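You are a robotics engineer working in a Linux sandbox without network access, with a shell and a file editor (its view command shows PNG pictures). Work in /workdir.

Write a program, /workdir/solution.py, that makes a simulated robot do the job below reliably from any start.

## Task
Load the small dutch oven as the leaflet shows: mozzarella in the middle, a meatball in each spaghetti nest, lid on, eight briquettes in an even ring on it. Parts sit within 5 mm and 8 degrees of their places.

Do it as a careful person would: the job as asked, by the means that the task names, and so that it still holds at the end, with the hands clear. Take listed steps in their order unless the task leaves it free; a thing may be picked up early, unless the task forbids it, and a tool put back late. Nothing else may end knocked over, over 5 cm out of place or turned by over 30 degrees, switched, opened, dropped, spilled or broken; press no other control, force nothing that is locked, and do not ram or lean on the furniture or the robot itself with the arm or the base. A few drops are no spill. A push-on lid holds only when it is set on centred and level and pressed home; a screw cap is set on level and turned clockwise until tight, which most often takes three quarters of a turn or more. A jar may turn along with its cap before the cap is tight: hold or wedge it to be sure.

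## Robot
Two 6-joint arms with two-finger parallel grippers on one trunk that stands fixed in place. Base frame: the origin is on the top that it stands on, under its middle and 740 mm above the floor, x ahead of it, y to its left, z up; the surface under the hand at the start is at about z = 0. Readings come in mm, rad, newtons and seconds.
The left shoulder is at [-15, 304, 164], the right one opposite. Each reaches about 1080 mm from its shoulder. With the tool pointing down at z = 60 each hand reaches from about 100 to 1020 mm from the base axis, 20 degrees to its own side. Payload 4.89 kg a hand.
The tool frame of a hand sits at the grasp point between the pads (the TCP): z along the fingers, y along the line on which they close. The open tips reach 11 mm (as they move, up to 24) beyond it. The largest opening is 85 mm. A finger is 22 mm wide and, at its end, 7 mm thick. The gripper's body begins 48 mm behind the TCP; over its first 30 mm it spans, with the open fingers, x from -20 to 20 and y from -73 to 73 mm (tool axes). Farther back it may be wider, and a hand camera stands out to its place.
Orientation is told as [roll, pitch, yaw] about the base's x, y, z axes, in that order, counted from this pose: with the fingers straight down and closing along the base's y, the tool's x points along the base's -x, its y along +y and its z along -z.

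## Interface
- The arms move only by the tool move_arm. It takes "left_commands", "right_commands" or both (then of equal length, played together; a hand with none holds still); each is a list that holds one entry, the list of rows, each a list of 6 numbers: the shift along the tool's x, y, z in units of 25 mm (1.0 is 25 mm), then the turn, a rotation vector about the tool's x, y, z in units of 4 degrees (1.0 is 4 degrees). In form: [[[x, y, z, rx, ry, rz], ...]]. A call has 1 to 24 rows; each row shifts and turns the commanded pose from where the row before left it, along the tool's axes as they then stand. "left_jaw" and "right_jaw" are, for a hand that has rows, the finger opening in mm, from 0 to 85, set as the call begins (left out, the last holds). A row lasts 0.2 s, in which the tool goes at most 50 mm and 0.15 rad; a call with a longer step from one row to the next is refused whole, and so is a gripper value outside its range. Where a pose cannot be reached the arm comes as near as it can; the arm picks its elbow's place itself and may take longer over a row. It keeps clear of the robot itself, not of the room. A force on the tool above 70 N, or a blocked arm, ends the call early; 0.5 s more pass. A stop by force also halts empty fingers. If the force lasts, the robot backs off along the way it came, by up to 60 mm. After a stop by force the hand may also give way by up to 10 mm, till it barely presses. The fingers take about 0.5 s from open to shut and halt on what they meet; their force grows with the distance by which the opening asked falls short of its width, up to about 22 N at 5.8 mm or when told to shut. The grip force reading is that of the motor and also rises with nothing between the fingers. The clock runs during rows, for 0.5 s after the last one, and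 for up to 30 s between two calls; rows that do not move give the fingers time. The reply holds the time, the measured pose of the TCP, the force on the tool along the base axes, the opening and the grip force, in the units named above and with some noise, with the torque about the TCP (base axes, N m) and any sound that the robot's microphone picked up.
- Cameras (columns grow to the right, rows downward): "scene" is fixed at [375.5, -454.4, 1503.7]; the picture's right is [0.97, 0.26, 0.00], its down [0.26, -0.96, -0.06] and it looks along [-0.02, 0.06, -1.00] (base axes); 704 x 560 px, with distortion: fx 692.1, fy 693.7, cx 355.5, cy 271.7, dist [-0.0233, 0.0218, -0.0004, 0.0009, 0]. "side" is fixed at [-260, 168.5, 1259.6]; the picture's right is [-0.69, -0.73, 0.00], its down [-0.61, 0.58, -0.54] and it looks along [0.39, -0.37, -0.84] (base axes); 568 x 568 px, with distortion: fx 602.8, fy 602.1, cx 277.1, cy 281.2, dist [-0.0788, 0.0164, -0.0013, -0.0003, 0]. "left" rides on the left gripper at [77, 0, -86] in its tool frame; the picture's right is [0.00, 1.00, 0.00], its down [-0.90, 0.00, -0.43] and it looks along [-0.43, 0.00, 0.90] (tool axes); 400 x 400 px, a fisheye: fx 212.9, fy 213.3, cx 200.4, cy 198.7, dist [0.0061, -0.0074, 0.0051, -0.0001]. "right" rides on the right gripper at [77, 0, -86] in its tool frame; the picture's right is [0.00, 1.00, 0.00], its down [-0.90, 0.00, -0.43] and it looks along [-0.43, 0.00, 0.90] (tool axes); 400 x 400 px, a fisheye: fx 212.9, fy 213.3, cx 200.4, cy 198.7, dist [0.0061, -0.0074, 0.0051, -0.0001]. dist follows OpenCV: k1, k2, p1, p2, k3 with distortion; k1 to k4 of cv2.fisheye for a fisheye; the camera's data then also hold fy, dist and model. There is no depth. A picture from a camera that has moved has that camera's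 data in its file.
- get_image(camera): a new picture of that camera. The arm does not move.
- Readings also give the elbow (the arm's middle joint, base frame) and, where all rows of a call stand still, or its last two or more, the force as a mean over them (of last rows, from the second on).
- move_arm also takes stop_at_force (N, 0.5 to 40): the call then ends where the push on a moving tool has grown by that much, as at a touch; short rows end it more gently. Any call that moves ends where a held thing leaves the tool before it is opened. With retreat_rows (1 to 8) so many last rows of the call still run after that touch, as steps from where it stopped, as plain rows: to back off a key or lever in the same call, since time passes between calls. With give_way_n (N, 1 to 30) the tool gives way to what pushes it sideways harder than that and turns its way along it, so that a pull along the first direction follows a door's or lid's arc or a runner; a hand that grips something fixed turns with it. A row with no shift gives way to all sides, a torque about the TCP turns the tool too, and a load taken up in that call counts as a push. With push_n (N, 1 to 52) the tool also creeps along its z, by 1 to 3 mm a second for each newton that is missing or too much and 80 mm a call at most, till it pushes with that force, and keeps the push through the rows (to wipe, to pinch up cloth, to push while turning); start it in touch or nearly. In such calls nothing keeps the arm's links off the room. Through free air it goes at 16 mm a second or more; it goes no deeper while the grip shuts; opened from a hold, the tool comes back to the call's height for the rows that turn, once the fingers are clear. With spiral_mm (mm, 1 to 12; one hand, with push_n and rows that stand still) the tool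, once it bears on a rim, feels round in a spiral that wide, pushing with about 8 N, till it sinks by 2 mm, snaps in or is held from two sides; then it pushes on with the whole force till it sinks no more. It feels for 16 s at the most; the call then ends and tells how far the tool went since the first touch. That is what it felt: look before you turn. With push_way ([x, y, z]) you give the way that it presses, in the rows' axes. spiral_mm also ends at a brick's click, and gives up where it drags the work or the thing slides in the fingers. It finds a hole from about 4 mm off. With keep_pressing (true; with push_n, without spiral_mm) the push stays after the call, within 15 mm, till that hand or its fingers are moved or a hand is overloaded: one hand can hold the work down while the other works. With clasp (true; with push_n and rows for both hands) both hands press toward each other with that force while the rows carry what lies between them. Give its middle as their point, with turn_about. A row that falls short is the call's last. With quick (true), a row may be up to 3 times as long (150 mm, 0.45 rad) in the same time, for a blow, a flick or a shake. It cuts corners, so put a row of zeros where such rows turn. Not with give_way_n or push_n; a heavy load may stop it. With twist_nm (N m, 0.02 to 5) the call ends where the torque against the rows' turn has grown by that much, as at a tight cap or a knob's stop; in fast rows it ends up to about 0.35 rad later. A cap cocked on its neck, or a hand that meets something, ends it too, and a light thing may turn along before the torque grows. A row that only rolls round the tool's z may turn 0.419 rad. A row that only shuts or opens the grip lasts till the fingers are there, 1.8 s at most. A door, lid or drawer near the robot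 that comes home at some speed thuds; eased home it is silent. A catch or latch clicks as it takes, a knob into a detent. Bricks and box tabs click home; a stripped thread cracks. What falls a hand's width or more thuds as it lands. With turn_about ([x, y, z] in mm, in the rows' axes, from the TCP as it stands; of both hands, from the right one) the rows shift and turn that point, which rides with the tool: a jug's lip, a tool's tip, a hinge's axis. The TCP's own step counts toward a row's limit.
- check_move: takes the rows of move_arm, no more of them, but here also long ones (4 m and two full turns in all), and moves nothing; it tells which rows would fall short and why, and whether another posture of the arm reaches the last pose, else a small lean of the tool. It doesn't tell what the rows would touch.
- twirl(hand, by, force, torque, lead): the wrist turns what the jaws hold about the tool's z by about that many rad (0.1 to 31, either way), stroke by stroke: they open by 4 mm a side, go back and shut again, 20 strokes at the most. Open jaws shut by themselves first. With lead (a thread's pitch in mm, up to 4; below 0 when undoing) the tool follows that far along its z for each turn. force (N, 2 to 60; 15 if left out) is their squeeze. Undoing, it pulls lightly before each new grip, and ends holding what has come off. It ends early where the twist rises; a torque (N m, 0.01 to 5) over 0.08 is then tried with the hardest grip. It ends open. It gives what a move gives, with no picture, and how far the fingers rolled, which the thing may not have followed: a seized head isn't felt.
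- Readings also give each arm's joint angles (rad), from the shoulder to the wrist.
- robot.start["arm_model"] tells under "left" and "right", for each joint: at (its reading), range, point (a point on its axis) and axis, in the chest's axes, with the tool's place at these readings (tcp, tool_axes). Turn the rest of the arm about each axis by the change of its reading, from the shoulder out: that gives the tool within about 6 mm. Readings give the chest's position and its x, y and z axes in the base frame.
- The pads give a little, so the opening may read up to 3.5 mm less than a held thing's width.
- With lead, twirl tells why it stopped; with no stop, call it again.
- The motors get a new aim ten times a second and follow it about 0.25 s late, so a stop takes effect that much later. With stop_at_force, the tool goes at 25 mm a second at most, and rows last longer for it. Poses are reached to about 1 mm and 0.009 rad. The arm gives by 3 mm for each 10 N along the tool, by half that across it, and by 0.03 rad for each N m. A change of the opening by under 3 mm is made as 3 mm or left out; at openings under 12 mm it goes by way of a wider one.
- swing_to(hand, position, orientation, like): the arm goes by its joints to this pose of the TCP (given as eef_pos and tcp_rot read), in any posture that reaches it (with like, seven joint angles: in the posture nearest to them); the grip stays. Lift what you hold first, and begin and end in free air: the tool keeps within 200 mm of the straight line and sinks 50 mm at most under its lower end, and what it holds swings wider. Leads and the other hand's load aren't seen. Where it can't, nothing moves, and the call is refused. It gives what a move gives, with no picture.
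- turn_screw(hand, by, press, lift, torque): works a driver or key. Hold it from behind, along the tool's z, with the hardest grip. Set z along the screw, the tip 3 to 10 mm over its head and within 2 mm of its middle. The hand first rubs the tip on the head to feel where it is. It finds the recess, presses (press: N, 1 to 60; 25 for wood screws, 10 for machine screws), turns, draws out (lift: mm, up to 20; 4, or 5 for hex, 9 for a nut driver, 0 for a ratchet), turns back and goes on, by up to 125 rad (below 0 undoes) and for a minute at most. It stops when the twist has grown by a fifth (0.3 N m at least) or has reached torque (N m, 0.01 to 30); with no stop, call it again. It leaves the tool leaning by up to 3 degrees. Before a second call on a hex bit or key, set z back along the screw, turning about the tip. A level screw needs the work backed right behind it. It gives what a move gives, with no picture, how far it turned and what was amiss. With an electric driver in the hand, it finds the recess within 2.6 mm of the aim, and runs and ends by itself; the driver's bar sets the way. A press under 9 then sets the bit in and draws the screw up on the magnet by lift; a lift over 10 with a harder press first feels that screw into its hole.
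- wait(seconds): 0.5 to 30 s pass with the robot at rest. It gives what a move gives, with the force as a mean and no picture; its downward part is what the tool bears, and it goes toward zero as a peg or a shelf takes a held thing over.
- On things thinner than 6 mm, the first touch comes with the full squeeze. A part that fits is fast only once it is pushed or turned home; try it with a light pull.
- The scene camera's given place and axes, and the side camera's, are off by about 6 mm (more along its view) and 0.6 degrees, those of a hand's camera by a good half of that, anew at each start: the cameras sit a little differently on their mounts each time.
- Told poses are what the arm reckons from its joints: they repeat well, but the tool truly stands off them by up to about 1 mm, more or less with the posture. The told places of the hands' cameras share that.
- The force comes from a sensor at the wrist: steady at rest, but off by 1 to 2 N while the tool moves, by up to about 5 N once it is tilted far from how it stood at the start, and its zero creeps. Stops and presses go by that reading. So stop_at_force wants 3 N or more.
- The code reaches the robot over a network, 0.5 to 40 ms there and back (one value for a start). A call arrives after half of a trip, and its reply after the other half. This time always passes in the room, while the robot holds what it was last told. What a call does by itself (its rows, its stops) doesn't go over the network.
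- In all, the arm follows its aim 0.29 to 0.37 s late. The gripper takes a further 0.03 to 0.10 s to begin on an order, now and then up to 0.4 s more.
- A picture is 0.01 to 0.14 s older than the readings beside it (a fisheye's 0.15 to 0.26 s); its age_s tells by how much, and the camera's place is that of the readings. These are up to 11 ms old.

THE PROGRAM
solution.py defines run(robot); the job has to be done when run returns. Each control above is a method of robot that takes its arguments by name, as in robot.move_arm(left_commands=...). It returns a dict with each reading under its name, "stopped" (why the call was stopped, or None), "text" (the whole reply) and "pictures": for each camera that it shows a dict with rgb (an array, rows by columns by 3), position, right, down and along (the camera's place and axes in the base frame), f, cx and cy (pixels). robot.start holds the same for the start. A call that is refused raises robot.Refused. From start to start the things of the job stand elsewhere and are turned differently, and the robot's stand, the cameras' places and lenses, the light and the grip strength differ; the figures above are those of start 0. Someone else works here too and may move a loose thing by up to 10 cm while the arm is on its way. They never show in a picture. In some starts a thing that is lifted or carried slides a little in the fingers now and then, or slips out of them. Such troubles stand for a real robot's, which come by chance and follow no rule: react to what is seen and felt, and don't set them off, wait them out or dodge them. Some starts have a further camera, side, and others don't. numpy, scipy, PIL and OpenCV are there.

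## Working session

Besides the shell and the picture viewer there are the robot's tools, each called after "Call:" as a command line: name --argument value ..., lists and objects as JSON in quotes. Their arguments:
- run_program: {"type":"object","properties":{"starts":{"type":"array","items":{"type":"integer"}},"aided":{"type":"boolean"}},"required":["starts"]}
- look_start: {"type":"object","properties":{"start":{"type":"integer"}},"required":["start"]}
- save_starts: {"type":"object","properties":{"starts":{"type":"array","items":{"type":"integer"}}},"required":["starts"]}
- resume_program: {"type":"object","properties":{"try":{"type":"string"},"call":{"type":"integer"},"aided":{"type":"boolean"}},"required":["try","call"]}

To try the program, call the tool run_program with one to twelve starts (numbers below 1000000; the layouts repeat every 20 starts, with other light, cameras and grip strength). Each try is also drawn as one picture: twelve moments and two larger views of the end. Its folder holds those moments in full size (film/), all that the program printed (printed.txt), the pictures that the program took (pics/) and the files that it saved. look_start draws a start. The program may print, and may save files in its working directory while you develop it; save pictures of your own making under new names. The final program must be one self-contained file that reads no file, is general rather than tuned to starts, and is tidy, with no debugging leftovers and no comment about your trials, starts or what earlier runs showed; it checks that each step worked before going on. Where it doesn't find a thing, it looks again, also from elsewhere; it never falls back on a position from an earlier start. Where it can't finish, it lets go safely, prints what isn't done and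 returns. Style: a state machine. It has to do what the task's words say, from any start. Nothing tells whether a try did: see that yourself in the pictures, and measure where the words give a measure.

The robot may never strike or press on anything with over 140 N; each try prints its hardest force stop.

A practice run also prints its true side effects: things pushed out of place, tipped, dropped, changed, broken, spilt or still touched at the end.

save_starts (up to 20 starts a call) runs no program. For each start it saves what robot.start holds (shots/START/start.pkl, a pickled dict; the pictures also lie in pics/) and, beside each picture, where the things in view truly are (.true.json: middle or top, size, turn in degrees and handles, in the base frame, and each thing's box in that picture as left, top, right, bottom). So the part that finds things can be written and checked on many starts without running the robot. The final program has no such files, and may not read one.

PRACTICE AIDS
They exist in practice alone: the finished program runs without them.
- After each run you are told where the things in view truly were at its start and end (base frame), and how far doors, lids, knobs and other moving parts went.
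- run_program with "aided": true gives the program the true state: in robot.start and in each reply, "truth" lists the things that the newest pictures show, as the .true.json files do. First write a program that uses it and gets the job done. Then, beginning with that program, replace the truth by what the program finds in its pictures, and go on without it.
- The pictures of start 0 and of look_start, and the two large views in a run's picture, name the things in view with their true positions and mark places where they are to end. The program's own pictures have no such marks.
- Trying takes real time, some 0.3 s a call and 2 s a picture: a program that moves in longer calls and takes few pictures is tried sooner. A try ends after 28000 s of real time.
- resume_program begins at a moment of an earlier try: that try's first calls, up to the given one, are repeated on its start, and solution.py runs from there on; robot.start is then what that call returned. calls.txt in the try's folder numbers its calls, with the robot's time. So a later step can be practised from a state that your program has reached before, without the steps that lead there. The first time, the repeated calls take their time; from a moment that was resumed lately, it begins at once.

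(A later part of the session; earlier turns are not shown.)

```bash
cd /workdir/dev && cat p_arm.py p_room.py p_move.py
```

```text
# ---------------------------------------------------------------- the arms' geometry

UPPER_ARM, FOREARM, WRIST_SIDE, WRIST_LINK, WRIST_TO_TCP = 425.0, 392.0, 134.0, 100.0, 242.0
DRUM_OFFSET, DRUM_RADIUS = 132.0, 87.0


def hand_balls(opening):
    """Balls [x, y, z, radius] in the tool's axes that cover the gripper and its camera."""
    half, tip = opening / 2, tip_reach(opening)
    balls = [[0, 0, -z, 42] for z in (92, 125, 165)] + [[80, 0, -92, 21], [86, 0, -106, 24], [60, 0, -125, 18]]
    for side in (-1, 1):
        balls += [[0, side * 18, -68, 24], [0, side * (36 + half * 0.38), -66, 22],
                  [0, side * (half + 15), -40, 17], [0, side * (half + 7), -16, 12]]
        balls += [[x, side * (half + 3.5), tip - 3.5, 3.5] for x in (-7.5, 0, 7.5)]
        balls += [[x, side * (half + 6), tip - 21, 7] for x in (-4, 4)]
    return np.array(balls, float)


def load_balls(kind):
    """Balls, from the TCP and along the base's axes, that cover a thing in the hand."""
    if kind is LID:
        return np.array([[*(way[:2] * 95), -41, 13] for way in AROUND[::5]] + [[0, 0, -41, 13]])
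    return np.array([[0.0, 0, -15, 22]] if kind else np.zeros((0, 4)))


def gap_between(balls, others):
    """Smallest gap, for each pose, between two sets of balls."""
    balls, others = balls.astype(np.float32)[:, :, None], others.astype(np.float32)[:, None]
    square = sum((balls[..., axis] - others[..., axis]) ** 2 for axis in range(3))
    return (np.sqrt(square) - balls[..., 3] - others[..., 3]).min((1, 2))


class Chain:
    """Inverse kinematics of one arm, and the balls that cover its links."""

    def __init__(self, shoulder):
        self.shoulder = shoulder
        self.sign = 1.0 if shoulder[1] < 0 else -1.0

    def to_polar(self, poses):
        """[swivel, reach and height of the wrist, yaw against the swivel, lean]."""
        wrist = poses[..., :3] - WRIST_TO_TCP * tool_axes(poses)[..., 2] - self.shoulder
        reach = np.sqrt(np.maximum(length(wrist[..., :2]) ** 2 - WRIST_SIDE ** 2, 1.0))
        swivel = wrap(np.arctan2(wrist[..., 1], wrist[..., 0]) - self.sign * np.arctan2(WRIST_SIDE, reach))
        return np.stack([swivel, reach, wrist[..., 2], wrap(poses[..., 3] - swivel), poses[..., 4]], -1)

    def from_polar(self, polar):
        swivel = polar[..., 0]
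        wrist = (self.shoulder + heading(swivel) * polar[..., 1, None] + UP * polar[..., 2, None]
                 + heading(swivel + self.sign * math.pi / 2) * WRIST_SIDE)
        poses = np.concatenate([wrist, (swivel + polar[..., 3])[..., None], polar[..., 4:]], -1)
        poses[..., :3] += WRIST_TO_TCP * tool_axes(poses)[..., 2]
        return poses

    def posture(self, poses, tool, load):
        """For each pose the balls of the links and those of the tool and its load, and how far the
        arm is, in mm or like measure, from the limits of the joints and from meeting itself."""
        axes, polar = tool_axes(poses), self.to_polar(poses)
        out, side = heading(polar[:, 0]), heading(polar[:, 0] + self.sign * math.pi / 2)
        wrist = poses[:, :3] - WRIST_TO_TCP * axes[..., 2]
        link = self.sign * np.cross(axes[..., 2], side)
        spread = length(link)
        link = link / np.maximum(spread, 1e-6)[:, None]
        fore_end = wrist - WRIST_LINK * link - WRIST_SIDE * side
        far, high = np.sum((fore_end - self.shoulder) * out, -1), fore_end[:, 2] - self.shoulder[2]
        span = np.hypot(far, high)
        inner = (UPPER_ARM ** 2 + span ** 2 - FOREARM ** 2) / (2 * UPPER_ARM * span)
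        lift = np.arctan2(far, high) - np.arccos(np.clip(inner, -1, 1))
        elbow = self.shoulder + UPPER_ARM * (out * np.sin(lift)[:, None] + UP * np.cos(lift)[:, None])
        roll = np.arctan2(np.sum(axes[..., 2] * np.cross(-link, axes[..., 0]), -1), np.sum(-link * axes[..., 0], -1))
        fore = fore_end - elbow
        bend = wrap(np.arctan2(np.sum(fore * out, -1), fore[:, 2])
                    + np.arctan2(link[:, 2], np.sum(link * out, -1)) - 1.8)

        def rod(start, end, radius, count):
            centres = start[:, None] + (end - start)[:, None] * np.linspace(0, 1, count)[:, None]
            return np.concatenate([centres, np.full((len(poses), count, 1), radius)], -1)

        top = np.broadcast_to(self.shoulder, elbow.shape)
        column = rod(top - 130 * UP, top, 75, 3)
        upper = rod(top + DRUM_OFFSET * side, elbow + DRUM_OFFSET * side, DRUM_RADIUS, 10)
        forearm = rod(elbow + 7 * side, fore_end + 7 * side, 48, 10)
        wrists = np.concatenate([rod(fore_end, fore_end + 127 * side, 48, 4), rod(wrist - 125 * link, wrist, 48, 3),
                                 rod(wrist - 26 * axes[..., 2], wrist + 36 * axes[..., 2], 46, 2)], 1)
        hand = np.concatenate([poses[:, None, :3] + np.einsum("nij,kj->nki", axes, tool[:, :3]),
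                               np.broadcast_to(tool[:, 3:], (len(poses), len(tool), 1))], -1)
        hand = np.concatenate([hand, poses[:, None, :4] * [1, 1, 1, 0] + load], 1)
        root = np.concatenate([column, upper], 1)
        ease = np.min([gap_between(wrists, root), gap_between(hand, root) - 18, gap_between(hand, forearm) - 12,
                       span - 150, (800 - span) / 2, polar[:, 1] - 140, 150 * (lift + 1.5), 150 * (spread - 0.3),
                       150 * (2.8 - abs(polar[:, 0])), 150 * (2.95 - abs(roll)), 150 * (2.8 - abs(bend))], 0)
        return np.concatenate([root, forearm, wrists], 1), hand, ease


# ---------------------------------------------------------------- what is known of the room

POLE = np.array([[-10 - 0.2 * z, 0, z + 70, 55] for z in range(0, 700, 50)] + [[35, 0, 70, 48]], float)


def corner_gap(outside, above):
    """Gap to a body, from how far a point lies beside it and above it."""
    return np.hypot(np.maximum(outside, 0), np.maximum(above, 0)) + np.minimum(np.maximum(outside, above), 0)


def wall_gap(balls, centre, foot, top):
    """Gap to a thin round wall whose section runs from foot to top, both (radius, z)."""
    section, run = np.stack([apart(balls, centre), balls[..., 2] - centre[2]], -1) - foot, np.subtract(top, foot)
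    return length(section - np.clip(section @ run / (run @ run), 0, 1)[..., None] * run) - 2.5


@dataclass
class Room:
    oven: Spot = None
    leaflet: Spot = None
    things: list = field(default_factory=list)
    ground: list = field(default_factory=list)  # [x, y, radius] of the patches where the kit was seen

    def gap(self, balls, taken=None):
        """Smallest gap, for each pose, from balls to the room; they may touch what is to be taken."""
        place, ears = self.oven.place, self.oven.yaw + math.pi / 2
        gaps = [balls[..., 2], wall_gap(balls, place, (85, 0), (RIM_RADIUS - 2.5, RIM_Z - 2.5))]
        gaps += [length(balls[..., :3] - place - heading(ears + turn * DEG) * (EAR_REACH - 12) - UP * (EAR_Z - 6)) - 13
                 for turn in (-7, 7, 173, 187)]
        posts = [(place, SAUCE_RADIUS, SAUCE_Z)]
        for thing in self.things:
            if thing.kind is LID:
                gaps.append(wall_gap(balls, thing.place, (102, 3), (LID_RADIUS - 1.5, LID_EDGE - 2)))
                posts.append((thing.place, 100, thing.place[2] + LID_FACE))
                posts += [(thing.place + heading(thing.yaw) * shift, 8, thing.place[2] + LID_TOP)
                          for shift in (-18, -6, 6, 18) if thing is not taken]
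            elif thing is not taken:
                posts.append((thing.place, thing.kind.radius, thing.place[2] + thing.kind.height))
        gaps += [corner_gap(apart(balls, place) - radius, balls[..., 2] - top) for place, radius, top in posts]
        if self.leaflet:
            left, _, face = page_axes(self.leaflet.yaw)
            offset = balls[..., :3] - self.leaflet.place
            beside = np.hypot(np.maximum(abs(offset @ left) - PAGE_WIDTH / 2 - 20, 0), np.maximum(offset @ face - 8, 0))
            gaps.append(corner_gap(beside, offset[..., 2] - PAGE_HEIGHT * math.cos(PAGE_LEAN) - 25))
            gaps.append(PAGE_HEIGHT * math.sin(PAGE_LEAN) + 70 - offset[..., 0])
        return np.minimum((np.min(gaps, 0) - balls[..., 3]).min(1), gap_between(balls, POLE[None]))

    def beyond(self, balls):
        """How far balls lie outside the ground on which the kit was seen."""
        patches = np.array(self.ground)
        return (apart(balls[:, :, None], patches) - patches[:, 2]).min(2)

    def overhang(self, balls):
        """How far low balls reach out over unknown ground."""
        reach = np.minimum(self.beyond(balls), 3 * (170 - balls[..., 2]) + 2 * balls[..., 3]) + balls[..., 3]
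        return np.maximum(reach, 0).max(1)

    def unknown_gap(self, balls):
        """Gap to what may stand on unknown ground: the farther out, the higher it may be."""
        flank = (balls[..., 2] - 2.5 * (self.beyond(balls) - 110)) / 2.7
        return (np.maximum(flank, balls[..., 2] - 280) - balls[..., 3]).min(1)

    def free(self, balls, taken):
        return np.minimum(self.gap(balls, taken), self.unknown_gap(balls))

    def lid(self):
        return next((thing for thing in self.things if thing.kind is LID), None)

    def covered(self):
        return self.lid() is not None and self.lid().place[2] > RIM_Z / 2

    def on_oven(self, spot):
        return apart(spot.place, self.oven.place) < RIM_RADIUS

    def stand(self, kind, place, yaw=0.0):
        """The spot of a small part that stands on whatever there is at a place."""
        z, brim, lid = TRAY_Z, 0.0, self.lid()
        if lid and apart(place, lid.place) < LID_RADIUS:
            z, brim = lid.place[2] + LID_FACE, lid.place[2] + LID_FACE + 7
        elif kind is MEATBALL and (nest := self.nearest(NEST, place, 12)):
            z, brim = nest.place[2] + NEST_FLOOR, nest.place[2] + NEST.height + 1
        elif apart(place, self.oven.place) < RIM_RADIUS:
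            z = SAUCE_Z
        return Spot(at_height(place, z), yaw, kind, brim)

    def nearest(self, kind, place, reach):
        near = [thing for thing in self.things if thing.kind is kind and apart(thing.place, place) < reach]
        return min(near, key=lambda thing: apart(thing.place, place), default=None)

    def add(self, thing):
        self.things.append(thing)
        self.ground.append([*thing.place[:2], thing.kind.radius + 12])

    def shows(self, view, thing):
        """Whether a view has a good sight of where a thing stands."""
        rim = thing.middle + AROUND[::10] * thing.kind.radius
        share = (view.place[2] - RIM_Z) / (view.place[2] - thing.middle[2])
        through = apart(view.place + (rim - view.place) * share, self.oven.place) < RIM_RADIUS
        hidden = thing.place[2] < RIM_Z / 2 and (through.any() if self.covered() or not self.on_oven(thing) else not through.all())
        steep = apart(view.place, thing.place) < 0.7 * (view.place[2] - thing.middle[2])
        return steep and not hidden and view.sample(view.clear, rim[None])[1].mean() > 0.8

    def hides(self, eye, point):
        """Whether the leaflet, whose drawings look like parts, lies on a line of sight."""
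        left, upward, face = page_axes(self.leaflet.yaw)
        before, behind = (eye - self.leaflet.place) @ face, (point - self.leaflet.place) @ face
        hit = eye + (point - eye) * before / (before - behind + 1e-9) - self.leaflet.place
        return before * behind < 0 and abs(hit @ left) < PAGE_WIDTH / 2 + 15 and hit @ upward < PAGE_HEIGHT + 25


# ---------------------------------------------------------------- moving an arm

class Snag(Exception):
    """A step didn't go as it should."""


LEANS = np.array([0, 7, -7, 14, -14, 21, -21, 28, -28, 35, 42, 49]) * DEG
WAY_UP = (0, 25, 60, 110)
HOVER = 35.0             # a hand stops this far above a place, to look and then to feel its way down
SIGHT_ANGLE = 13 * DEG   # between the tool's z and the line of sight to what is looked at


class Arm:
    """One arm: weighs poses, finds ways between them, moves and takes pictures."""

    def __init__(self, robot, side, room):
        self.robot, self.side, self.room = robot, side, room
        start = robot.start
        shoulder = np.array(start["arm_model"][side]["point"][0]) @ np.array(start["chest axes"])
        self.chain = Chain(shoulder + start["chest position"])
        self.other = None    # the other arm
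        self.mount = None    # the camera's correction, once it is measured
        self.load = None     # the kind of thing that is in the hand
        self.looks = []      # what it has looked at since its last grip, and at which yaw
        self.read(start)
        self.rest = self.pose

    def read(self, reply):
        self.axes = Rotation.from_euler("xyz", reply[self.side + "_tcp_rot"]).as_matrix() @ TOOL_DOWN
        self.pose = np.r_[reply[self.side + "_eef_pos"], math.atan2(-self.axes[0, 1], self.axes[1, 1]),
                          math.atan2(self.axes[2, 0], -self.axes[2, 2])]
        self.opening = float(np.clip(reply[self.side + "_gripper_width"], 0, 85))
        self.squeeze = reply[self.side + "_grasp_force"]
        self.force = np.array(reply[self.side + "_contact_force"])

    # ------------------------------------------------------------ planning

    def gaps(self, poses, opening, load, other_pose):
        """For each pose the arm's ease, its links' gap to the room, and the balls of the hand and of its load."""
        tool = hand_balls(opening)
        links, hand, ease = self.chain.posture(poses, tool, load_balls(load))
        hand, carried = hand[:, :len(tool)], hand[:, len(tool):]
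        other = np.concatenate(self.other.chain.posture(other_pose[None], hand_balls(85)[:10], load_balls(None))[:2], 1)
        between = gap_between(np.concatenate([links, hand[:, :10], carried], 1), other) - 20
        return np.minimum(ease, between), self.room.gap(links[:, 3:]) - 6, hand, carried

    def swivel_range(self):
        """The swivels that the shoulder's drum, which sticks out sideways, can get to past the oven."""
        swivels = np.arange(-160, 161) * DEG
        drum = self.chain.shoulder + DRUM_OFFSET * heading(swivels + self.chain.sign * math.pi / 2)
        free = self.room.gap(np.c_[drum, np.full(len(drum), DRUM_RADIUS)][:, None]) > 6
        stretches, _ = ndimage.label(free)
        own = stretches == stretches[np.argmin(abs(swivels - self.chain.to_polar(self.pose)[0]) + 9 * ~free)]
        return swivels[own].min(), swivels[own].max()

    def cost(self, poses, opening, heights=(0,), taken=None, load=None):
        """How awkward each pose is, and the way up from it; infinite if it can't be had."""
        flat = poses.reshape(-1, 5)
        swivel, (least, most) = self.chain.to_polar(flat)[:, 0], self.swivel_range()
        cost = np.where((swivel < least) | (swivel > most), np.inf, 0.0)
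        for height in heights:
            open_ = np.isfinite(cost)
            if open_.any():
                ease, links, hand, _ = self.gaps(raised(flat[open_], height), opening, load, self.other.rest)
                gap = self.room.free(hand, taken)
                tight = np.exp(-np.maximum([ease / 20, links / 12, gap / 3], 0)).T @ [2, 3, 3]
                worse = np.where(np.min([ease, links, gap - 0.5], 0) < 0, np.inf, tight + self.room.overhang(hand) / 120)
                cost[open_] = np.maximum(cost[open_], worse)
        return cost.reshape(poses.shape[:-1])

    def travel(self, poses):
        """A small cost for the turn of the wrist that it takes to get to each pose."""
        return abs(self.chain.to_polar(poses)[..., 3] - self.chain.to_polar(self.pose)[3]) / 8

    def steps(self, begin, end, stride):
        """Poses, a row apart, on the way between two that is straight in polar terms."""
        begin, end = self.chain.to_polar(begin), self.chain.to_polar(end)
        change = np.diff(self.chain.from_polar(np.linspace(begin, end, 21)), axis=0) * 20
        rows = max(length(change[:, :3]).max() / stride, length(change[:, 3:]).max() / 0.125,
                   abs(end[0] - begin[0]) / 0.09)
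        pace = np.r_[0.5, np.ones(max(math.ceil(rows) - 1, 0)), 0.5]
        return self.chain.from_polar(begin + (end - begin) * (np.cumsum(pace) / pace.sum())[:, None])

    def routes(self, goal, taken):
        """Ways to a pose that clear the room: straight up, across and straight down, lowest first."""
        stride = 30 if self.load else 42
        levels = sorted({max(level, min(self.pose[2], goal[2])) for level in (0, 90, 130, 170, 210, 260, 330, 420)})
        for first in (None, [0, 1, 1, 1, 1], [1, 0, 1, 0, 0], [0, 1, 1, 0, 1], [1, 0, 0, 1, 0], [0, 0, 1, 1, 1], "tuck"):
            for level in levels:
                begin, end = (raised(pose, max(level - pose[2], 0)) for pose in (self.pose, goal))
                ends = self.chain.to_polar(np.array([begin, end]))
                if first == "tuck":
                    vias = [[polar[0], 380, level + 80, polar[3], 0] for polar in ends]
                else:
                    vias = [np.where(first, ends[1], ends[0])] if first else []
                corners = [self.pose, begin, *(self.chain.from_polar(np.array(via)) for via in vias), end, goal]
                legs = [(self.steps(corners[n], corners[n + 1], stride), 0.5 if n in (0, len(corners) - 2) else 14)
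                        for n in range(len(corners) - 1) if length(corners[n + 1] - corners[n]) > 1e-6]
                path = np.concatenate([self.pose[None]] + [poses for poses, _ in legs])
                margin = np.concatenate([[0.5]] + [np.full(len(poses), least) for poses, least in legs])
                ease, links, *balls = self.gaps(path, self.opening, self.load, self.other.pose)
                slack = np.array([ease, links, self.room.free(np.concatenate(balls, 1), taken) - margin])
                if np.all(slack >= np.minimum(np.maximum.accumulate(slack, 1), 0) - 1):
                    yield path[1:]

    # ------------------------------------------------------------ moving

    def rows(self, poses):
        """Rows for move_arm that lead through poses from the measured one."""
        places, axes = np.vstack([self.pose[:3], poses[:, :3]]), np.concatenate([self.axes[None], tool_axes(poses)])
        shifts = np.einsum("nij,ni->nj", axes[:-1], np.diff(places, axis=0))
        turns = Rotation.from_matrix(np.einsum("nij,nik->njk", axes[:-1], axes[1:])).as_rotvec()
        return np.c_[shifts / 25, turns / (4 * DEG)].tolist()

    def send(self, rows, **options):
        """Plays rows. True if they ended at a touch that was asked for."""
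        for first in range(0, len(rows), 24):
            reply = self.robot.move_arm(**{self.side + "_commands": [rows[first:first + 24]]}, **options)
            self.read(reply)
            stopped = reply["stopped"] or ""
            if "left the tool" in stopped:
                self.load = None
            if "as was asked" in stopped:
                return True
            if stopped or "out of reach" in reply["text"]:
                raise Snag(stopped or "the arm fell short of a pose")
        return False

    def reachable(self, path):
        sparse = path[np.unique(np.linspace(0, len(path) - 1, 24).round().astype(int))]
        try:
            return "short" not in self.robot.check_move(**{self.side + "_commands": [self.rows(sparse)]})["text"]
        except self.robot.Refused:
            return True

    def go(self, poses, costs, hover=0.0, taken=None):
        """Goes to, or hovers over, the best of the poses to which there is a way; gives its index."""
        poses, costs = poses.reshape(-1, 5), (costs + self.travel(poses)).ravel()
        for index in np.argsort(costs)[:min(8, np.isfinite(costs).sum())]:
            for _, path in zip(range(2), self.routes(raised(poses[index], hover), taken)):
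                if self.reachable(np.vstack([path, poses[index]])):
                    self.send(self.rows(np.vstack([path, path[-1], path[-1]])))
                    return index
        raise Snag("there is no free way for the " + self.side + " arm")

    def slide(self, pose, stride, touch=None):
        """Goes straight to a near pose. True if it ended early at a touch of that many newtons."""
        change = np.r_[pose[:3] - self.pose[:3], wrap(pose[3:] - self.pose[3:])]
        count = max(math.ceil(length(change[:3]) / stride), math.ceil(length(change[3:]) / 0.03), 1)
        poses = self.pose + change * np.minimum(np.arange(1, count + 2) / count, 1)[:, None]
        return self.send(self.rows(poses), **({"stop_at_force": touch} if touch else {}))

    def rise(self, height):
        self.slide(raised(self.pose, height), 10)

    def jaws(self, opening):
        self.send([[0.0] * 6] * 4, **{self.side + "_jaw": float(opening)})

    def holds(self, grip):
        return self.squeeze > 0.7 and abs(self.opening - grip.width) < 5

    def park(self):
        if length(self.pose[:3] - self.rest[:3]) > 15:
            self.choose_rest()
            self.go(self.rest, np.zeros(()))

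    def choose_rest(self):
        """A high pose, swung as far to the arm's own side as the oven lets it."""
        least, most = self.swivel_range()
        swivel = np.clip(-60 * DEG * self.chain.sign, least + 8 * DEG, most - 8 * DEG)
        self.rest = self.chain.from_polar(np.array([swivel, 340, 510, 0, 0]))

    # ------------------------------------------------------------ looking

    def view(self):
        picture = self.robot.get_image(camera=self.side)["pictures"][self.side]
        return View(picture, self.opening, np.zeros(6) if self.mount is None else self.mount)

    def lookouts(self, point, distance):
        """Poses that show a point from about a distance, with their costs. Nearly above it is best,
        and a side from which it has just been seen is avoided."""
        yaws, slants, farther = np.meshgrid(ANY_TURN, np.array([0, -13, 12, -26, 24, 36, 48]) * DEG, [1, 1.2, 1.5])
        poses = np.zeros((*yaws.shape, 5))
        poses[..., 3], poses[..., 4] = yaws, SIGHT_ANGLE + slants
        sight = distance * farther[..., None] * [-math.sin(SIGHT_ANGLE), 0, math.cos(SIGHT_ANGLE)]
        poses[..., :3] = point - np.einsum("...ij,...j->...i", tool_axes(poses), CAMERA_IN_TOOL + sight)
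        costs = self.cost(poses, self.opening, load=self.load) + (slants / (14 * DEG)) ** 2 + 6 * (farther - 1)
        for seen, yaw in self.looks:
            costs += (apart(seen, point) < 30) * 3 * np.exp(-(wrap(yaws - yaw) / (60 * DEG)) ** 2)
        return poses, costs

    def look_at(self, point, distance):
        self.go(*self.lookouts(point, distance))
        self.looks.append((point, self.pose[3]))
        return self.view()

    def levelled(self, pose, lid, goal):
        """The pose, near the one given, that puts the lid on its goal as it now hangs in the fingers."""
        normal = lid.axis @ self.axes
        pose = np.r_[pose[:4], math.atan2(normal[0], -normal[2])]
        handle = (lid.place + UP * LID.grip_z - self.pose[:3]) @ self.axes
        pose[:3] = goal.place + UP * LID.grip_z - tool_axes(pose) @ handle
        return pose

    def best_grip(self, thing, goal):
        """The best grip for a thing: the cost of its poses, with the best way to put it on the goal."""
        options = []
        for rank, grip in enumerate(thing.kind.grips):
            takes, puts = (grip_poses(spot, grip, grip.turns, LEANS) for spot in (thing, goal))
            cost = self.cost(takes, grip.opened, WAY_UP, thing, thing.kind) + (LEANS / (25 * DEG)) ** 2 + rank
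            useful = np.isfinite(cost).any(0)
            cost[:, useful] += self.cost(puts[:, useful], grip.released, WAY_UP, thing, thing.kind).min(0)
            options.append((cost, takes, grip))
        return min(options, key=lambda option: option[0].min())

    def best_drag(self, lid, goal):
        """The best way to pull the lid towards the leaflet by its rim: a cost that includes
        the grip afterwards, the pose of the shut fingers inside the rim, and the shift."""
        options, home = [(np.inf, None, None)], lid.place
        others = replace(self.room, things=[thing for thing in self.room.things if thing is not lid])
        rim = np.c_[AROUND[::3] * (LID_RADIUS - 8), np.full(len(AROUND[::3]), 8)]
        for way in ANY_TURN:
            poses = np.zeros((5, 4, 5))
            poses[..., 3], poses[..., 4] = way + np.arange(-60, 61, 30)[:, None] * DEG, np.array([0, 14, 25, 35]) * DEG
            poses[..., :3] = home + heading(way) * (LID_RINGS[0].radius - 21) - tool_axes(poses)[..., 2] * tip_reach(0)
            poses[..., 2] += LID_FACE + 3 + 11 * np.sin(poses[..., 4])
            cost = self.cost(poses, 0, WAY_UP) + (poses[..., 4] / (35 * DEG)) ** 2
            for shift in heading(way) * np.arange(35, 180, 35)[:, None]:
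                lid.place = home + shift
                lifted = rim + np.c_[lid.place + UP * np.array([[24], [60], [95]]), np.zeros(3)][:, None]
                if (np.isinf(cost).all() or others.gap(lifted).min() < 10
                        or apart(lid.place, self.chain.shoulder) < LID_RADIUS + 90
                        or apart(lid.place, others.leaflet.place) > apart(home, others.leaflet.place)):
                    break
                cost = np.maximum(cost, self.cost(poses + np.r_[shift, 0, 0], 0, WAY_UP))
                options.append((cost.min() / 3 + length(shift) / 150 + self.best_grip(lid, goal)[0].min(),
                                poses[np.unravel_index(cost.argmin(), cost.shape)], shift))
            lid.place = home
        return min(options, key=lambda option: option[0])
```

```bash
cd /workdir/dev && cat p_job.py
```

```text
# ---------------------------------------------------------------- the job

class State(Enum):
    SURVEY = auto()    # find the oven and the leaflet
    MEASURE = auto()   # measure the oven's place and turn, and the mount of the hand's camera
    INSPECT = auto()   # look at the oven and take up the first step that isn't done
    SEARCH = auto()    # look round for the thing that the step needs
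    APPROACH = auto()  # choose the thing and the arm, and look closely
    DRAG = auto()      # pull the lid to where its handle can be taken
    PICK = auto()
    PLACE = auto()
    RECOVER = auto()   # get clear after a snag
    FINISH = auto()
    END = auto()


PLAN = ([(MOZZARELLA, 0, 0)]
        + [(kind, NEST_RING, turn * DEG) for kind in (NEST, MEATBALL) for turn in (0, 120, 240)]
        + [(LID, 0, 90 * DEG)]
        + [(BRIQUETTE, BRIQUETTE_RING, turn * DEG) for turn in (225, 180, 270, 135, 315, 90, 0, 45)])
LID_STEP = 7
MOST_TRIES, MOST_SNAGS = 8, 30
TIGHT, LOOSE = (2.5, 4 * DEG), (4.2, 6.5 * DEG)


class Job:
    def __init__(self, robot):
        self.robot, self.room = robot, Room()
        self.arm, other = (Arm(robot, side, self.room) for side in ("right", "left"))
        self.arm.other, other.other = other, self.arm
        self.done = set()        # the steps of the plan that were seen to be done
        self.tries = Counter()
        self.snags = 0
        self.step = None
        self.goal = None         # where the thing of the present step is to go
        self.sure = False        # whether the oven has been measured since the last grip
        self.thing = None
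        self.close_view = None
        self.lost_oven = False
        self.held = None         # the grip and the lean, while the thing is in the hand
        self.vacated = []        # spots from which things were taken
        self.troubles = []       # arms and places at which a grip has failed
        self.hints = []          # places at which a thing was lost

    def run(self):
        state = State.SURVEY
        while state is not State.END:
            try:
                state = getattr(self, state.name.lower())()
            except (Snag, self.robot.Refused) as snag:
                print(f"{state.name.lower()}: {snag}")
                self.snags += 1
                state = (State.END if state is State.FINISH else
                         State.FINISH if state is State.SURVEY or self.snags > MOST_SNAGS else State.RECOVER)

    # ------------------------------------------------------------ states

    def survey(self):
        room, arms = self.room, (self.arm, self.arm.other)
        pictures = self.robot.start["pictures"]
        hands = [View(pictures[arm.side], arm.opening) for arm in arms]
        for _ in range(4):
            place = find_oven(hands + [View(pictures[name]) for name in ("scene", "side") if name in pictures])
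            if place is not None:
                hands.sort(key=lambda view: apart(view.place, place))
                room.leaflet = find_leaflet(hands[0], place) or find_leaflet(hands[1], place)
            if room.leaflet:
                break
            for arm in arms:
                arm.rise(70)
            hands, pictures = [arm.view() for arm in arms], self.robot.get_image(camera="scene")["pictures"]
        else:
            raise Snag("the oven and the leaflet don't show")
        fit = fit_rings(hands[:1], OVEN_RINGS, place)
        room.oven = Spot(fit[0] if fit else place)
        room.ground = [[*room.oven.place[:2], 130]] + [[*arm.chain.shoulder[:2], 150] for arm in arms]
        for arm in arms:
            arm.choose_rest()
        return State.MEASURE

    def measure(self):
        room, views = self.room, []
        if not self.held:
            self.use(self.arm_to_see(room.oven.place + UP * RIM_Z, 190))
        arm, self.sure = self.arm, False
        calibrate = arm.mount is None
        for distance, aside in ((340, 0), (190, 0), (250, 70), (250, -70)) if calibrate else ((300, 0), (215, 0)):
            views.append(arm.look_at(room.oven.place + [0, aside, (self.level() + RIM_Z) / 2], distance))
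            fit = self.fit_oven(views, room.oven.place, calibrate)
            if fit is None and self.spot_oven(views[-1]):
                return State.INSPECT
            if fit is None:
                raise Snag("the oven isn't where it was")
            self.move_oven(fit[0], room.oven.yaw)
        self.move_oven(fit[0], room.oven.yaw + wrap(find_ears(views, fit[0]) - room.oven.yaw, math.pi))
        self.sure, self.lost_oven = True, False
        if calibrate:
            arm.mount = fit[2]
            for view in views:
                self.scan(view, room.oven.place, 480, renew=False)
        return State.PLACE if self.held else State.INSPECT

    def inspect(self):
        room = self.room
        self.use(self.arm_to_see(room.oven.place + UP * RIM_Z, 190))
        if self.arm.mount is None or (self.lost_oven and not self.lid_astray()):
            return State.MEASURE
        view = self.arm.look_at(room.oven.place + UP * self.level(), 215)
        if self.lid_astray():
            if not any(self.see_lid(view, place, ANY_WAY) for place in
                       [room.lid().place, *spot_lids(view, room.lid().place, 130)]):
                room.things.remove(room.lid())
                raise Snag("the lid isn't on the oven")
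        elif fit := self.sight_oven(view):
            self.move_oven(fit[0], room.oven.yaw)
        else:
            return State.MEASURE
        self.scan(view, room.oven.place, RIM_RADIUS)
        return self.next_step()

    def search(self):
        room, kind, visited = self.room, self.goal.kind, []
        kin = [thing.place for thing in room.things if thing.kind in FOOD and kind in FOOD and not room.on_oven(thing)]
        round_oven = [room.oven.place + [x, y, 0] for y in (250, -250, 0, 480, -480) for x in (-120, 120)]
        for distance in (330, 230):
            for point in self.hints[::-1] + kin + round_oven:
                if any(apart(point, place) < 90 and distance == far for place, far in visited):
                    continue
                visited.append((point, distance))
                try:
                    self.arm = self.arm_to_see(at_height(point, 0), distance)
                    self.arm.other.park()
                    self.scan(self.arm.look_at(at_height(point, 0), distance), point, distance)
                except Snag as snag:
                    print(f"search: {snag}")
                if self.spares():
                    return State.APPROACH
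        print(f"No {kind.name} is to be found.")
        return State.FINISH

    def approach(self):
        room = self.room
        if not self.spares():
            return State.SEARCH
        arm, thing = self.choose(self.spares())
        self.use(arm)
        if arm.mount is None:
            return State.MEASURE
        self.close_view = arm.look_at(thing.middle, 230 if thing.kind is LID else 180)
        self.scan(self.close_view, thing.place, 130)
        self.thing = room.nearest(thing.kind, thing.place, 15)
        if self.thing is None:
            self.hints.append(thing.place)
            return State.APPROACH
        awkward = thing.kind is LID and not room.covered() and arm.best_grip(self.thing, self.goal)[0].min() > 5
        return State.DRAG if awkward else State.PICK

    def drag(self):
        arm, lid = self.arm, self.thing
        cost, pose, shift = arm.best_drag(lid, self.goal)
        if cost >= arm.best_grip(lid, self.goal)[0].min():
            return State.PICK
        arm.jaws(0)
        arm.go(pose, np.zeros(()), HOVER)
        if arm.slide(pose, 5, touch=6):
            raise Snag("the fingers met something on their way to the lid's rim")
        slack = shift / length(shift) * 6
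        arm.slide(pose + np.r_[shift + slack, 0, 0], 8)
        lid.place = lid.place + shift
        arm.slide(pose + np.r_[shift, 0, 0], 4)
        arm.rise(HOVER + 25)
        arm.jaws(85)
        return State.APPROACH

    def pick(self):
        arm, thing = self.arm, self.thing
        self.tries[self.step] += 1
        self.troubles.append((arm, thing.place))
        cost, takes, grip = arm.best_grip(thing, self.goal)
        arm.jaws(grip.opened)
        turn, lean = np.unravel_index(arm.go(takes, cost, HOVER, thing), cost.shape)
        views = [self.close_view, arm.view()]
        seen = fit_lid(views, thing.place, ANY_WAY) if thing.kind is LID else fit_part(views, thing, sink=3)
        if seen is None or apart(seen.place, thing.place) > 4:
            raise Snag(f"the {thing.kind.name} isn't where it was")
        thing.place = seen.place
        pose = grip_poses(thing, grip, grip.turns, LEANS)[turn, lean]
        if arm.slide(raised(pose, 22), 5, touch=5) or arm.slide(pose, 2.5, touch=5):
            raise Snag(f"the fingers met something on their way to the {thing.kind.name}")
        arm.jaws(grip.shut)
        if not arm.holds(grip):
            raise Snag(f"the fingers missed the {thing.kind.name}")
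        self.troubles.pop()
        self.room.things.remove(thing)
        if not self.room.on_oven(thing):
            self.vacated.append(replace(thing))
        self.held, self.sure, arm.load, arm.looks = (grip, LEANS[lean]), False, thing.kind, []
        arm.rise(HOVER)
        return State.PLACE

    def place(self):
        arm, goal, (grip, lean) = self.arm, self.goal, self.held
        hover = max(RIM_Z + 25 - goal.place[2], 50) if self.room.on_oven(goal) else HOVER
        puts = grip_poses(goal, grip, grip.turns, np.array([lean]))[:, 0]
        pose = puts[arm.go(puts, arm.cost(puts, grip.released, WAY_UP, load=goal.kind), hover)]
        view = arm.view()
        if not arm.holds(grip):
            raise Snag(f"the {goal.kind.name} is no longer in the hand")
        if goal.kind is LID:
            lid = fit_lid([view], goal.place + UP * hover, ANY_WAY)
            if lid and (lid.tilt > 2 * DEG or apart(lid.place, goal.place) > 2.5):
                pose = arm.levelled(pose, lid, goal)
                arm.slide(raised(pose, hover), 5)
        elif self.room.on_oven(goal) and not (self.sure or self.sight_oven(view)):
            return State.MEASURE
        if not arm.slide(raised(pose, 12), 5, touch=6):
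            arm.slide(raised(pose, -3 if goal.kind is LID else -0.5), 1, touch=9 if goal.kind is LID else 3.5)
        if arm.pose[2] - pose[2] > 12 and self.room.on_oven(goal):
            raise Snag(f"the {goal.kind.name} met something above its place")
        self.let_go(grip.released, hover)
        self.room.add(replace(goal))
        return State.INSPECT

    def recover(self):
        arm, room = self.arm, self.room
        arm.read(self.robot.wait(seconds=0.5))
        if arm.load and arm.holds(self.held[0]):
            arm.rise(HOVER)
            self.goal = self.free_spot(self.thing.kind)
            return State.PLACE
        lost, place = self.held, at_height(arm.pose, 0)
        if lost or arm.opening < 80:
            self.let_go(min(arm.opening + 8, 85), HOVER)
        if lost:
            self.hints.append(place)
            self.scan(arm.look_at(place, 330), place, 330)
        return State.INSPECT

    def finish(self):
        arm = self.arm
        missing = Counter(kind.name for step, (kind, _, _) in enumerate(PLAN) if step not in self.done)
        print("Not done: " + ", ".join(f"{count} x {name}" for name, count in missing.items()) if missing
              else "The oven is loaded.")
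        if arm.load:
            arm.slide(raised(arm.pose, -arm.pose[2]), 2.5, touch=4)
            self.let_go(self.held[0].released, HOVER)
        if self.room.oven:
            arm.park()
        return State.END

    # ------------------------------------------------------------ deciding

    def goal_of(self, step):
        (kind, radius, turn), oven = PLAN[step], self.room.oven
        if kind is LID:
            return Spot(oven.place + UP * LID_SEAT, oven.yaw + turn, LID)
        return self.room.stand(kind, oven.place + heading(oven.yaw + turn) * radius, oven.yaw + turn)

    def thing_on(self, step):
        """The thing that sits as a step wants it, if there is one."""
        goal = self.goal_of(step)
        reach, turn = LOOSE if step in self.done or self.tries[step] > 2 else TIGHT
        thing = self.room.nearest(goal.kind, goal.place, 9 if goal.kind is MEATBALL else reach)
        if (thing and abs(thing.place[2] - goal.place[2]) < 4 and thing.tilt < turn
                and not (goal.kind.period and abs(wrap(thing.yaw - goal.yaw, goal.kind.period)) > turn)):
            return thing
        return None

    def next_step(self):
        room = self.room
        hidden = self.done & set(range(LID_STEP)) if room.covered() else set()
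        self.done = hidden | {step for step in range(len(PLAN)) if self.thing_on(step)}
        step = self.step = min(set(range(len(PLAN))) - self.done, default=None)
        if step is None or self.tries[step] >= MOST_TRIES:
            return State.FINISH
        self.goal = self.goal_of(step)
        in_the_way = [room.lid()] if room.covered() and step <= LID_STEP else [
            thing for thing in self.strays() if thing.kind is not self.goal.kind
            and apart(thing.place, self.goal.place) < thing.kind.radius + self.goal.kind.radius + 8]
        if in_the_way:
            self.goal = self.free_spot(in_the_way[0].kind)
        return State.APPROACH

    def strays(self):
        """The things in or on the oven that don't sit as they should."""
        placed = [self.thing_on(step) for step in self.done]
        return [thing for thing in self.room.things if self.room.on_oven(thing) and thing not in placed
                and not (self.room.covered() and thing.place[2] < RIM_Z / 2)]

    def spares(self):
        """The things that could be taken to the goal; one that lies astray in the oven comes first."""
        strays = [thing for thing in self.strays() if thing.kind is self.goal.kind]
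        if strays or not self.room.on_oven(self.goal):
            return sorted(strays, key=lambda thing: apart(thing.place, self.goal.place))[:1]
        return [thing for thing in self.room.things if thing.kind is self.goal.kind and not self.room.on_oven(thing)]

    def free_spot(self, kind):
        """A spot off the oven where a thing can be put down."""
        for spot in self.vacated[::-1]:
            if spot.kind is kind and not self.room.nearest(kind, spot.place, 2 * kind.radius):
                return replace(spot)
        raise Snag(f"there is no free spot for the {kind.name}")

    def choose(self, things):
        """The arm and the thing that make the easiest grip."""
        options = []
        for arm in (self.arm, self.arm.other):
            for thing in sorted(things, key=lambda thing: apart(thing.place, self.goal.place)):
                cost = min(arm.best_grip(thing, self.goal)[0].min(), 20) + 2 * (arm is not self.arm)
                cost += 3 * sum(by is arm and apart(place, thing.place) < 15 for by, place in self.troubles)
                if cost < 2.5:
                    return arm, thing
                options.append((cost, arm, thing))
        return min(options, key=lambda option: option[0])[1:]

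    def arm_to_see(self, point, distance):
        for arm in (self.arm, self.arm.other):
            if np.isfinite(arm.lookouts(point, distance)[1]).any():
                return arm
        raise Snag("neither hand can look there")

    # ------------------------------------------------------------ acting

    def use(self, arm):
        self.arm = arm
        arm.other.park()

    def let_go(self, opening, height):
        self.held = self.arm.load = None
        self.arm.jaws(opening)
        self.arm.rise(height)
        self.arm.jaws(85)

    # ------------------------------------------------------------ seeing

    def level(self):
        """The height of what shows from above in the middle of the oven."""
        return LID_SEAT + LID_FACE if self.room.covered() else SAUCE_Z

    def fit_oven(self, views, rough, calibrate=False):
        """Fits the oven's rim and sauce, or the lid once that is on."""
        if LID_STEP in self.done:
            return fit_rings(views, LID_RINGS, at_height(rough, LID_SEAT), calibrate=calibrate)
        return fit_rings(views, OVEN_RINGS, at_height(rough, 0), calibrate=calibrate)

    def sight_oven(self, view):
        """The oven's fit in a view, if it shows where it was."""
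        fit = self.fit_oven([view], self.room.oven.place)
        return fit if fit and apart(fit[0], self.room.oven.place) < 3 else None

    def move_oven(self, place, yaw):
        """Notes where the oven stands; what is in it, and a goal on it, go along."""
        room, oven = self.room, self.room.oven
        turn = Rotation.from_rotvec(UP * (yaw - oven.yaw))
        for spot in room.things + ([self.goal] if self.goal else []):
            if room.on_oven(spot):
                spot.place, spot.yaw = at_height(place, 0) + turn.apply(spot.place - oven.place), spot.yaw + yaw - oven.yaw
        oven.place, oven.yaw = at_height(place, 0), yaw
        room.ground[0][:2] = place[:2]

    def spot_oven(self, view):
        """Notes the rough place at which a view shows the oven. True if, instead, it shows the
        lid lying astray on it."""
        room, self.lost_oven = self.room, True
        lids = spot_lids(view, room.oven.place + UP * LID_SEAT, 130)
        for guess in lids if LID_STEP in self.done else [find_oven([view])]:
            if guess is not None and (fit := self.fit_oven([view], guess, self.arm.mount is None)):
                self.move_oven(fit[0], room.oven.yaw)
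                return False
        return not (room.lid() or self.held) and any(self.see_lid(view, place, ANY_WAY) for place in lids)

    def lid_astray(self):
        return self.room.covered() and LID_STEP not in self.done

    def see_lid(self, view, rough, free=(1, 1, 1, 0, 0)):
        lid = fit_lid([view], rough, free)
        if lid:
            self.room.things = [thing for thing in self.room.things if thing.kind is not LID]
            self.room.add(lid)
        return lid

    def scan(self, view, centre, reach, renew=True):
        """Notes the things that a view shows within reach of a place. To renew is to trust
        the view more than what was known."""
        room = self.room
        if not room.covered() and (renew or not room.lid()):
            lids = [place for place in spot_lids(view, at_height(centre, 0), reach)
                    if apart(place, room.oven.place) > SAUCE_RADIUS + LID_RADIUS - 10 and not room.hides(view.place, place)]
            if not any(self.see_lid(view, place) for place in lids) and (lid := room.nearest(LID, centre, reach / 2)):
                room.things.remove(lid)
        for kind in (*FOOD, BRIQUETTE):
            found = []
            for level in {TRAY_Z, self.level()} if reach > RIM_RADIUS else {self.level()}:
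                for rough in spot_parts(view, kind, at_height(centre, level), reach):
                    rough = room.stand(kind, rough.place, rough.yaw)
                    spot = abs(rough.place[2] - level) < 15 and fit_part([view], rough)
                    if (spot and not room.hides(view.place, spot.middle)
                            and all(apart(spot.place, other.place) > 1.5 * kind.radius for other in found)):
                        found.append(spot)
            for thing in [thing for thing in room.things if thing.kind is kind]:
                again = [spot for spot in found if apart(spot.place, thing.place) < 1.5 * kind.radius]
                gone = apart(thing.place, centre) < reach - 10 and room.shows(view, thing)
                if renew and (again or gone):
                    room.things.remove(thing)
                else:
                    found = [spot for spot in found if spot not in again]
            for spot in found:
                room.add(spot)


def run(robot):
    Job(robot).run()
```

```bash
cd /workdir/dev && cat tail.py lib.py tr.sh; ls /workdir /workdir/runs /workdir/shots
```

```text
# ================================================================ DEV
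import pickle, time, traceback
CHEAT = __CHEAT__
_T = dict(truth=None, log=[], out=open("trace.txt", "w"), job=None, state=None, time=0, n=0)
_K = {'mozz': MOZZARELLA, 'nest': NEST, 'meat': MEATBALL, 'briq': BRIQUETTE, 'lid': LID}
np.set_printoptions(precision=1, suppress=True, linewidth=200)
def _p(*a): print(*a, file=_T['out'], flush=True)
def _true(kind): return [t for t in _T['truth'] or [] if any(n in t['name'] and k is kind for n, k in _K.items())]
def _err(spot):
    ts = _true(spot.kind)
    if not ts: return '(no truth)'
    t = min(ts, key=lambda t: apart(np.array(t['centre']), spot.place))
    d = spot.place - np.array([*t['centre'][:2], t['foot_top_z'][0]])
    return '%s%s%s' % (d, ' y%.0f' % (wrap(spot.yaw - t['yaw'] * DEG, spot.kind.period) / DEG) if spot.kind.period else '', ' TILT%d' % t['tilt'] if t['tilt'] > 2 else '')
class _Robot:
    def __init__(s, r): s.r = r; s.start = r.start; s.Refused = r.Refused
    def __getattr__(s, name):
        def call(**k):
            rep = getattr(s.r, name)(**k); _T['n'] += 1
            _T['time'] = rep.get('time_s', _T['time'])
            if name == 'get_image':
                _T['truth'] = rep.get('truth'); j = _T['job']; a = j.arm if j.arm.side == k['camera'] else j.arm.other
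                _T['log'].append(dict(cam=k['camera'], opening=a.opening, mount=a.mount, truth=_T['truth'], state=_T['state'], n=_T['n'], pose=a.pose.copy(),
                                      oven=j.room.oven and (j.room.oven.place.copy(), j.room.oven.yaw), thing=j.thing and (j.thing.kind.name, j.thing.place.copy(), j.thing.yaw)))
                _p('    pic', len(_T['log']) - 1, 'call', _T['n'], k['camera'], a.pose[:3], a.pose[3:] / DEG)
            elif name == 'move_arm':
                side = 'left' if 'left_commands' in k else 'right'
                if rep['stopped'] or 'stop_at_force' in k or side + '_jaw' in k and k[side + '_jaw'] < 85 or 'ound' in rep['text']:
                    _p('     ', _T['n'], 'jaw %.1f' % k[side + '_jaw'] if side + '_jaw' in k else 'rows %d' % len(k[side + '_commands'][0]), np.array(rep[side + '_eef_pos']), 'F', np.array(rep[side + '_contact_force']),
                       'w', rep[side + '_gripper_width'], 'g', rep[side + '_grasp_force'], (rep['stopped'] or '')[:70], rep['text'][rep['text'].find('ound') - 1:][:70] if 'ound' in rep['text'] else '')
            elif name == 'check_move' and 'short' in rep['text']: _p('      check:', rep['text'][:200])
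            return rep
        return call
def _wrap(name):
    f = getattr(Job, name)
    def g(self):
        _T['state'] = name; t0 = time.process_time()
        _p('%s t=%.0f call=%d %s %s' % (name.upper(), _T['time'], _T['n'], self.arm.side, self.goal.kind.name if self.goal else ''))
        try: return f(self)
        except Snag as e: _p('   SNAG', e); raise
        finally:
            if name in ('approach', 'pick') and self.thing: _p('   thing', self.thing.place, 'q%.2f' % self.thing.match, 'err', _err(self.thing))
            if name == 'measure': _p('   measured oven', self.room.oven.place, '%.1f' % (self.room.oven.yaw / DEG), 'mount', self.arm.mount is not None and np.r_[self.arm.mount[:3], self.arm.mount[3:] / DEG].round(2).tolist())
            if name == 'survey' and 'h' in CHEAT and apart(self.room.oven.place, [324, -250]) < 20:
                for k in (MOZZARELLA, NEST): object.__setattr__(k.grips[0], 'shut', 20)
            if name == 'inspect':
                _p('   oven', self.room.oven.place, '%.1f' % (self.room.oven.yaw / DEG), 'done', len(self.done), 'cpu %.1f' % (time.process_time() - t0))
                for t in self.room.things:
                    if self.room.on_oven(t) and (t.place[2] > 50 or not self.room.covered()):
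                        gs = min((self.goal_of(s) for s in range(len(PLAN)) if PLAN[s][0] is t.kind), key=lambda g: apart(g.place, t.place))
                        _p('     ', t.kind.name[:4], 'off goal', t.place - gs.place, '%.0f' % (wrap(t.yaw - gs.yaw, t.kind.period) / DEG) if t.kind.period else '', 'q%.2f' % t.match, 'err', _err(t), 'tilt %.1f' % (t.tilt / DEG) if t.tilt else '')
    setattr(Job, name, g)
for _s in State:
    if _s is not State.END: _wrap(_s.name.lower())
_scan = Job.scan
def _scan2(self, view, centre, reach, renew=True):
    _scan(self, view, centre, reach, renew)
    room = self.room
    if 'b' in CHEAT and room.covered() and renew:
        for t in _true(BRIQUETTE):
            p = np.array(t['centre'], float)
            if p[2] > 100:
                room.things = [x for x in room.things if not (x.kind is BRIQUETTE and apart(x.place, p) < 30)]
                room.add(room.stand(BRIQUETTE, p, t['yaw'] * DEG))
        room.things = [x for x in room.things if not (x.kind is BRIQUETTE and x.place[2] > 100 and x.match < 1)]
    if _T['truth'] is not None and renew:
        for t in room.things:
            ts = _true(t.kind)
            if apart(t.place, centre) < reach and room.shows(view, t) and not any(apart(np.array(x['centre']), t.place) < 10 for x in ts): _p('   GHOST', t.kind.name, t.place, 'q%.2f' % t.match)
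    if reach > 200: _p('   known', dict(Counter(t.kind.name[:4] for t in room.things)))
Job.scan = _scan2
_fl = fit_lid
def fit_lid(views, rough, free=(1, 1, 1, 0, 0)):
    r = _fl(views, rough, free)
    if _T['state'] in ('place', 'pick'): _p('   lid fit', r and (r.place, round(r.tilt / DEG, 1), round(r.yaw / DEG, 1)), [(t['centre'], t['tilt'], t['yaw']) for t in _true(LID)])
    return r
_sv = Arm.view
def _view(self):
    v = _sv(self); j = _T['job']
    if self.load and self.load is not LID and _true(self.load):
        t = min(_true(self.load), key=lambda t: length(np.array(t['centre']) - self.pose[:3])); pose = grip_poses(Spot(np.zeros(3), 0, self.load), j.held[0], [0], np.array([j.held[1]]))[0, 0]
        _p('   in hand', (np.array(t['centre']) - self.pose[:3]) @ self.axes - (UP * self.load.height / 2 - pose[:3]) @ tool_axes(pose), 'tilt', t['tilt'], 'yaw %.0f' % (wrap(t['yaw'] * DEG - self.pose[3], math.pi / 2) / DEG) if self.load.period else '')
    return v
Arm.view = _view
def run(robot):
    job = _T['job'] = Job(_Robot(robot))
    try: job.run()
    except Exception: _p(traceback.format_exc()); print(traceback.format_exc()[-600:])
    print('time %.0f calls %d pics %d cpu %.0f snags %d' % (_T['time'], _T['n'], len(_T['log']), time.process_time(), job.snags), 'retries', {k: v for k, v in job.tries.items() if v > 1})
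    pickle.dump(_T['log'], open('log.pkl', 'wb'))
import os, sys, json, pickle, glob
for _p in ('p_head','p_view','p_kit','p_find','p_arm','p_room','p_move','p_job'):
    _f='/workdir/dev/'+_p+'.py'
    if os.path.exists(_f): exec(compile(open(_f).read(),_f,'exec'))
from geo import start, truth, save, sheet, runpics
def loadview(path, opening=None, mount=np.zeros(6)):
    d=json.load(open(path[:-4]+'.json')); d['rgb']=cv2.imread(path)[:,:,::-1].copy(); return View(d,opening,mount)
def startviews(s):
    st=start(s); return {k:View(p, 85 if k in('left','right') else None) for k,p in st['pictures'].items()}
def top(v,c,hx,hy,step): 
    im,seen=v.sample(v.rgb,level_grid(np.array(c,float),hx,hy,step)); return im.clip(0,255).astype(np.uint8)[::-1,::-1].copy()
def runlog(run):
    d=glob.glob('/workdir/runs/%s*'%run)[0]; L=pickle.load(open(d+'/log.pkl','rb'))
    files=sorted(f for f in glob.glob(d+'/pics/*.png') if not os.path.basename(f).startswith('000_'))
    assert len(files)==len(L),(len(files),len(L))
    for l,f in zip(L,files): l['file']=f
    return L
def logview(l,mount=None):
    m=l['mount'] if mount is None else mount
    return loadview(l['file'],l['opening'],np.zeros(6) if m is None else m)
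def raw(l): return cv2.imread(l['file'])[:,:,::-1].copy()
#!/bin/bash
# tr.sh run regex before after
grep -n -B${3:-6} -A${4:-6} -E "$2" /workdir/runs/$1/trace.txt | cut -c1-${5:-175}
/workdir:
__pycache__
dev
dev_bak1
pics
runs
shots
solution.py
start0

/workdir/runs:
002_start9
003_start0
004_start13
005_start13
006_start0
006_start9
007_start0
008_start13
009_start13
010_start13
011_start13
012_start0
012_start1
012_start13
012_start17
012_start5
012_start9

/workdir/shots:
0
1
10
11
12
13
14
15
16
17
18
19
2
3
4
5
6
7
8
9
```

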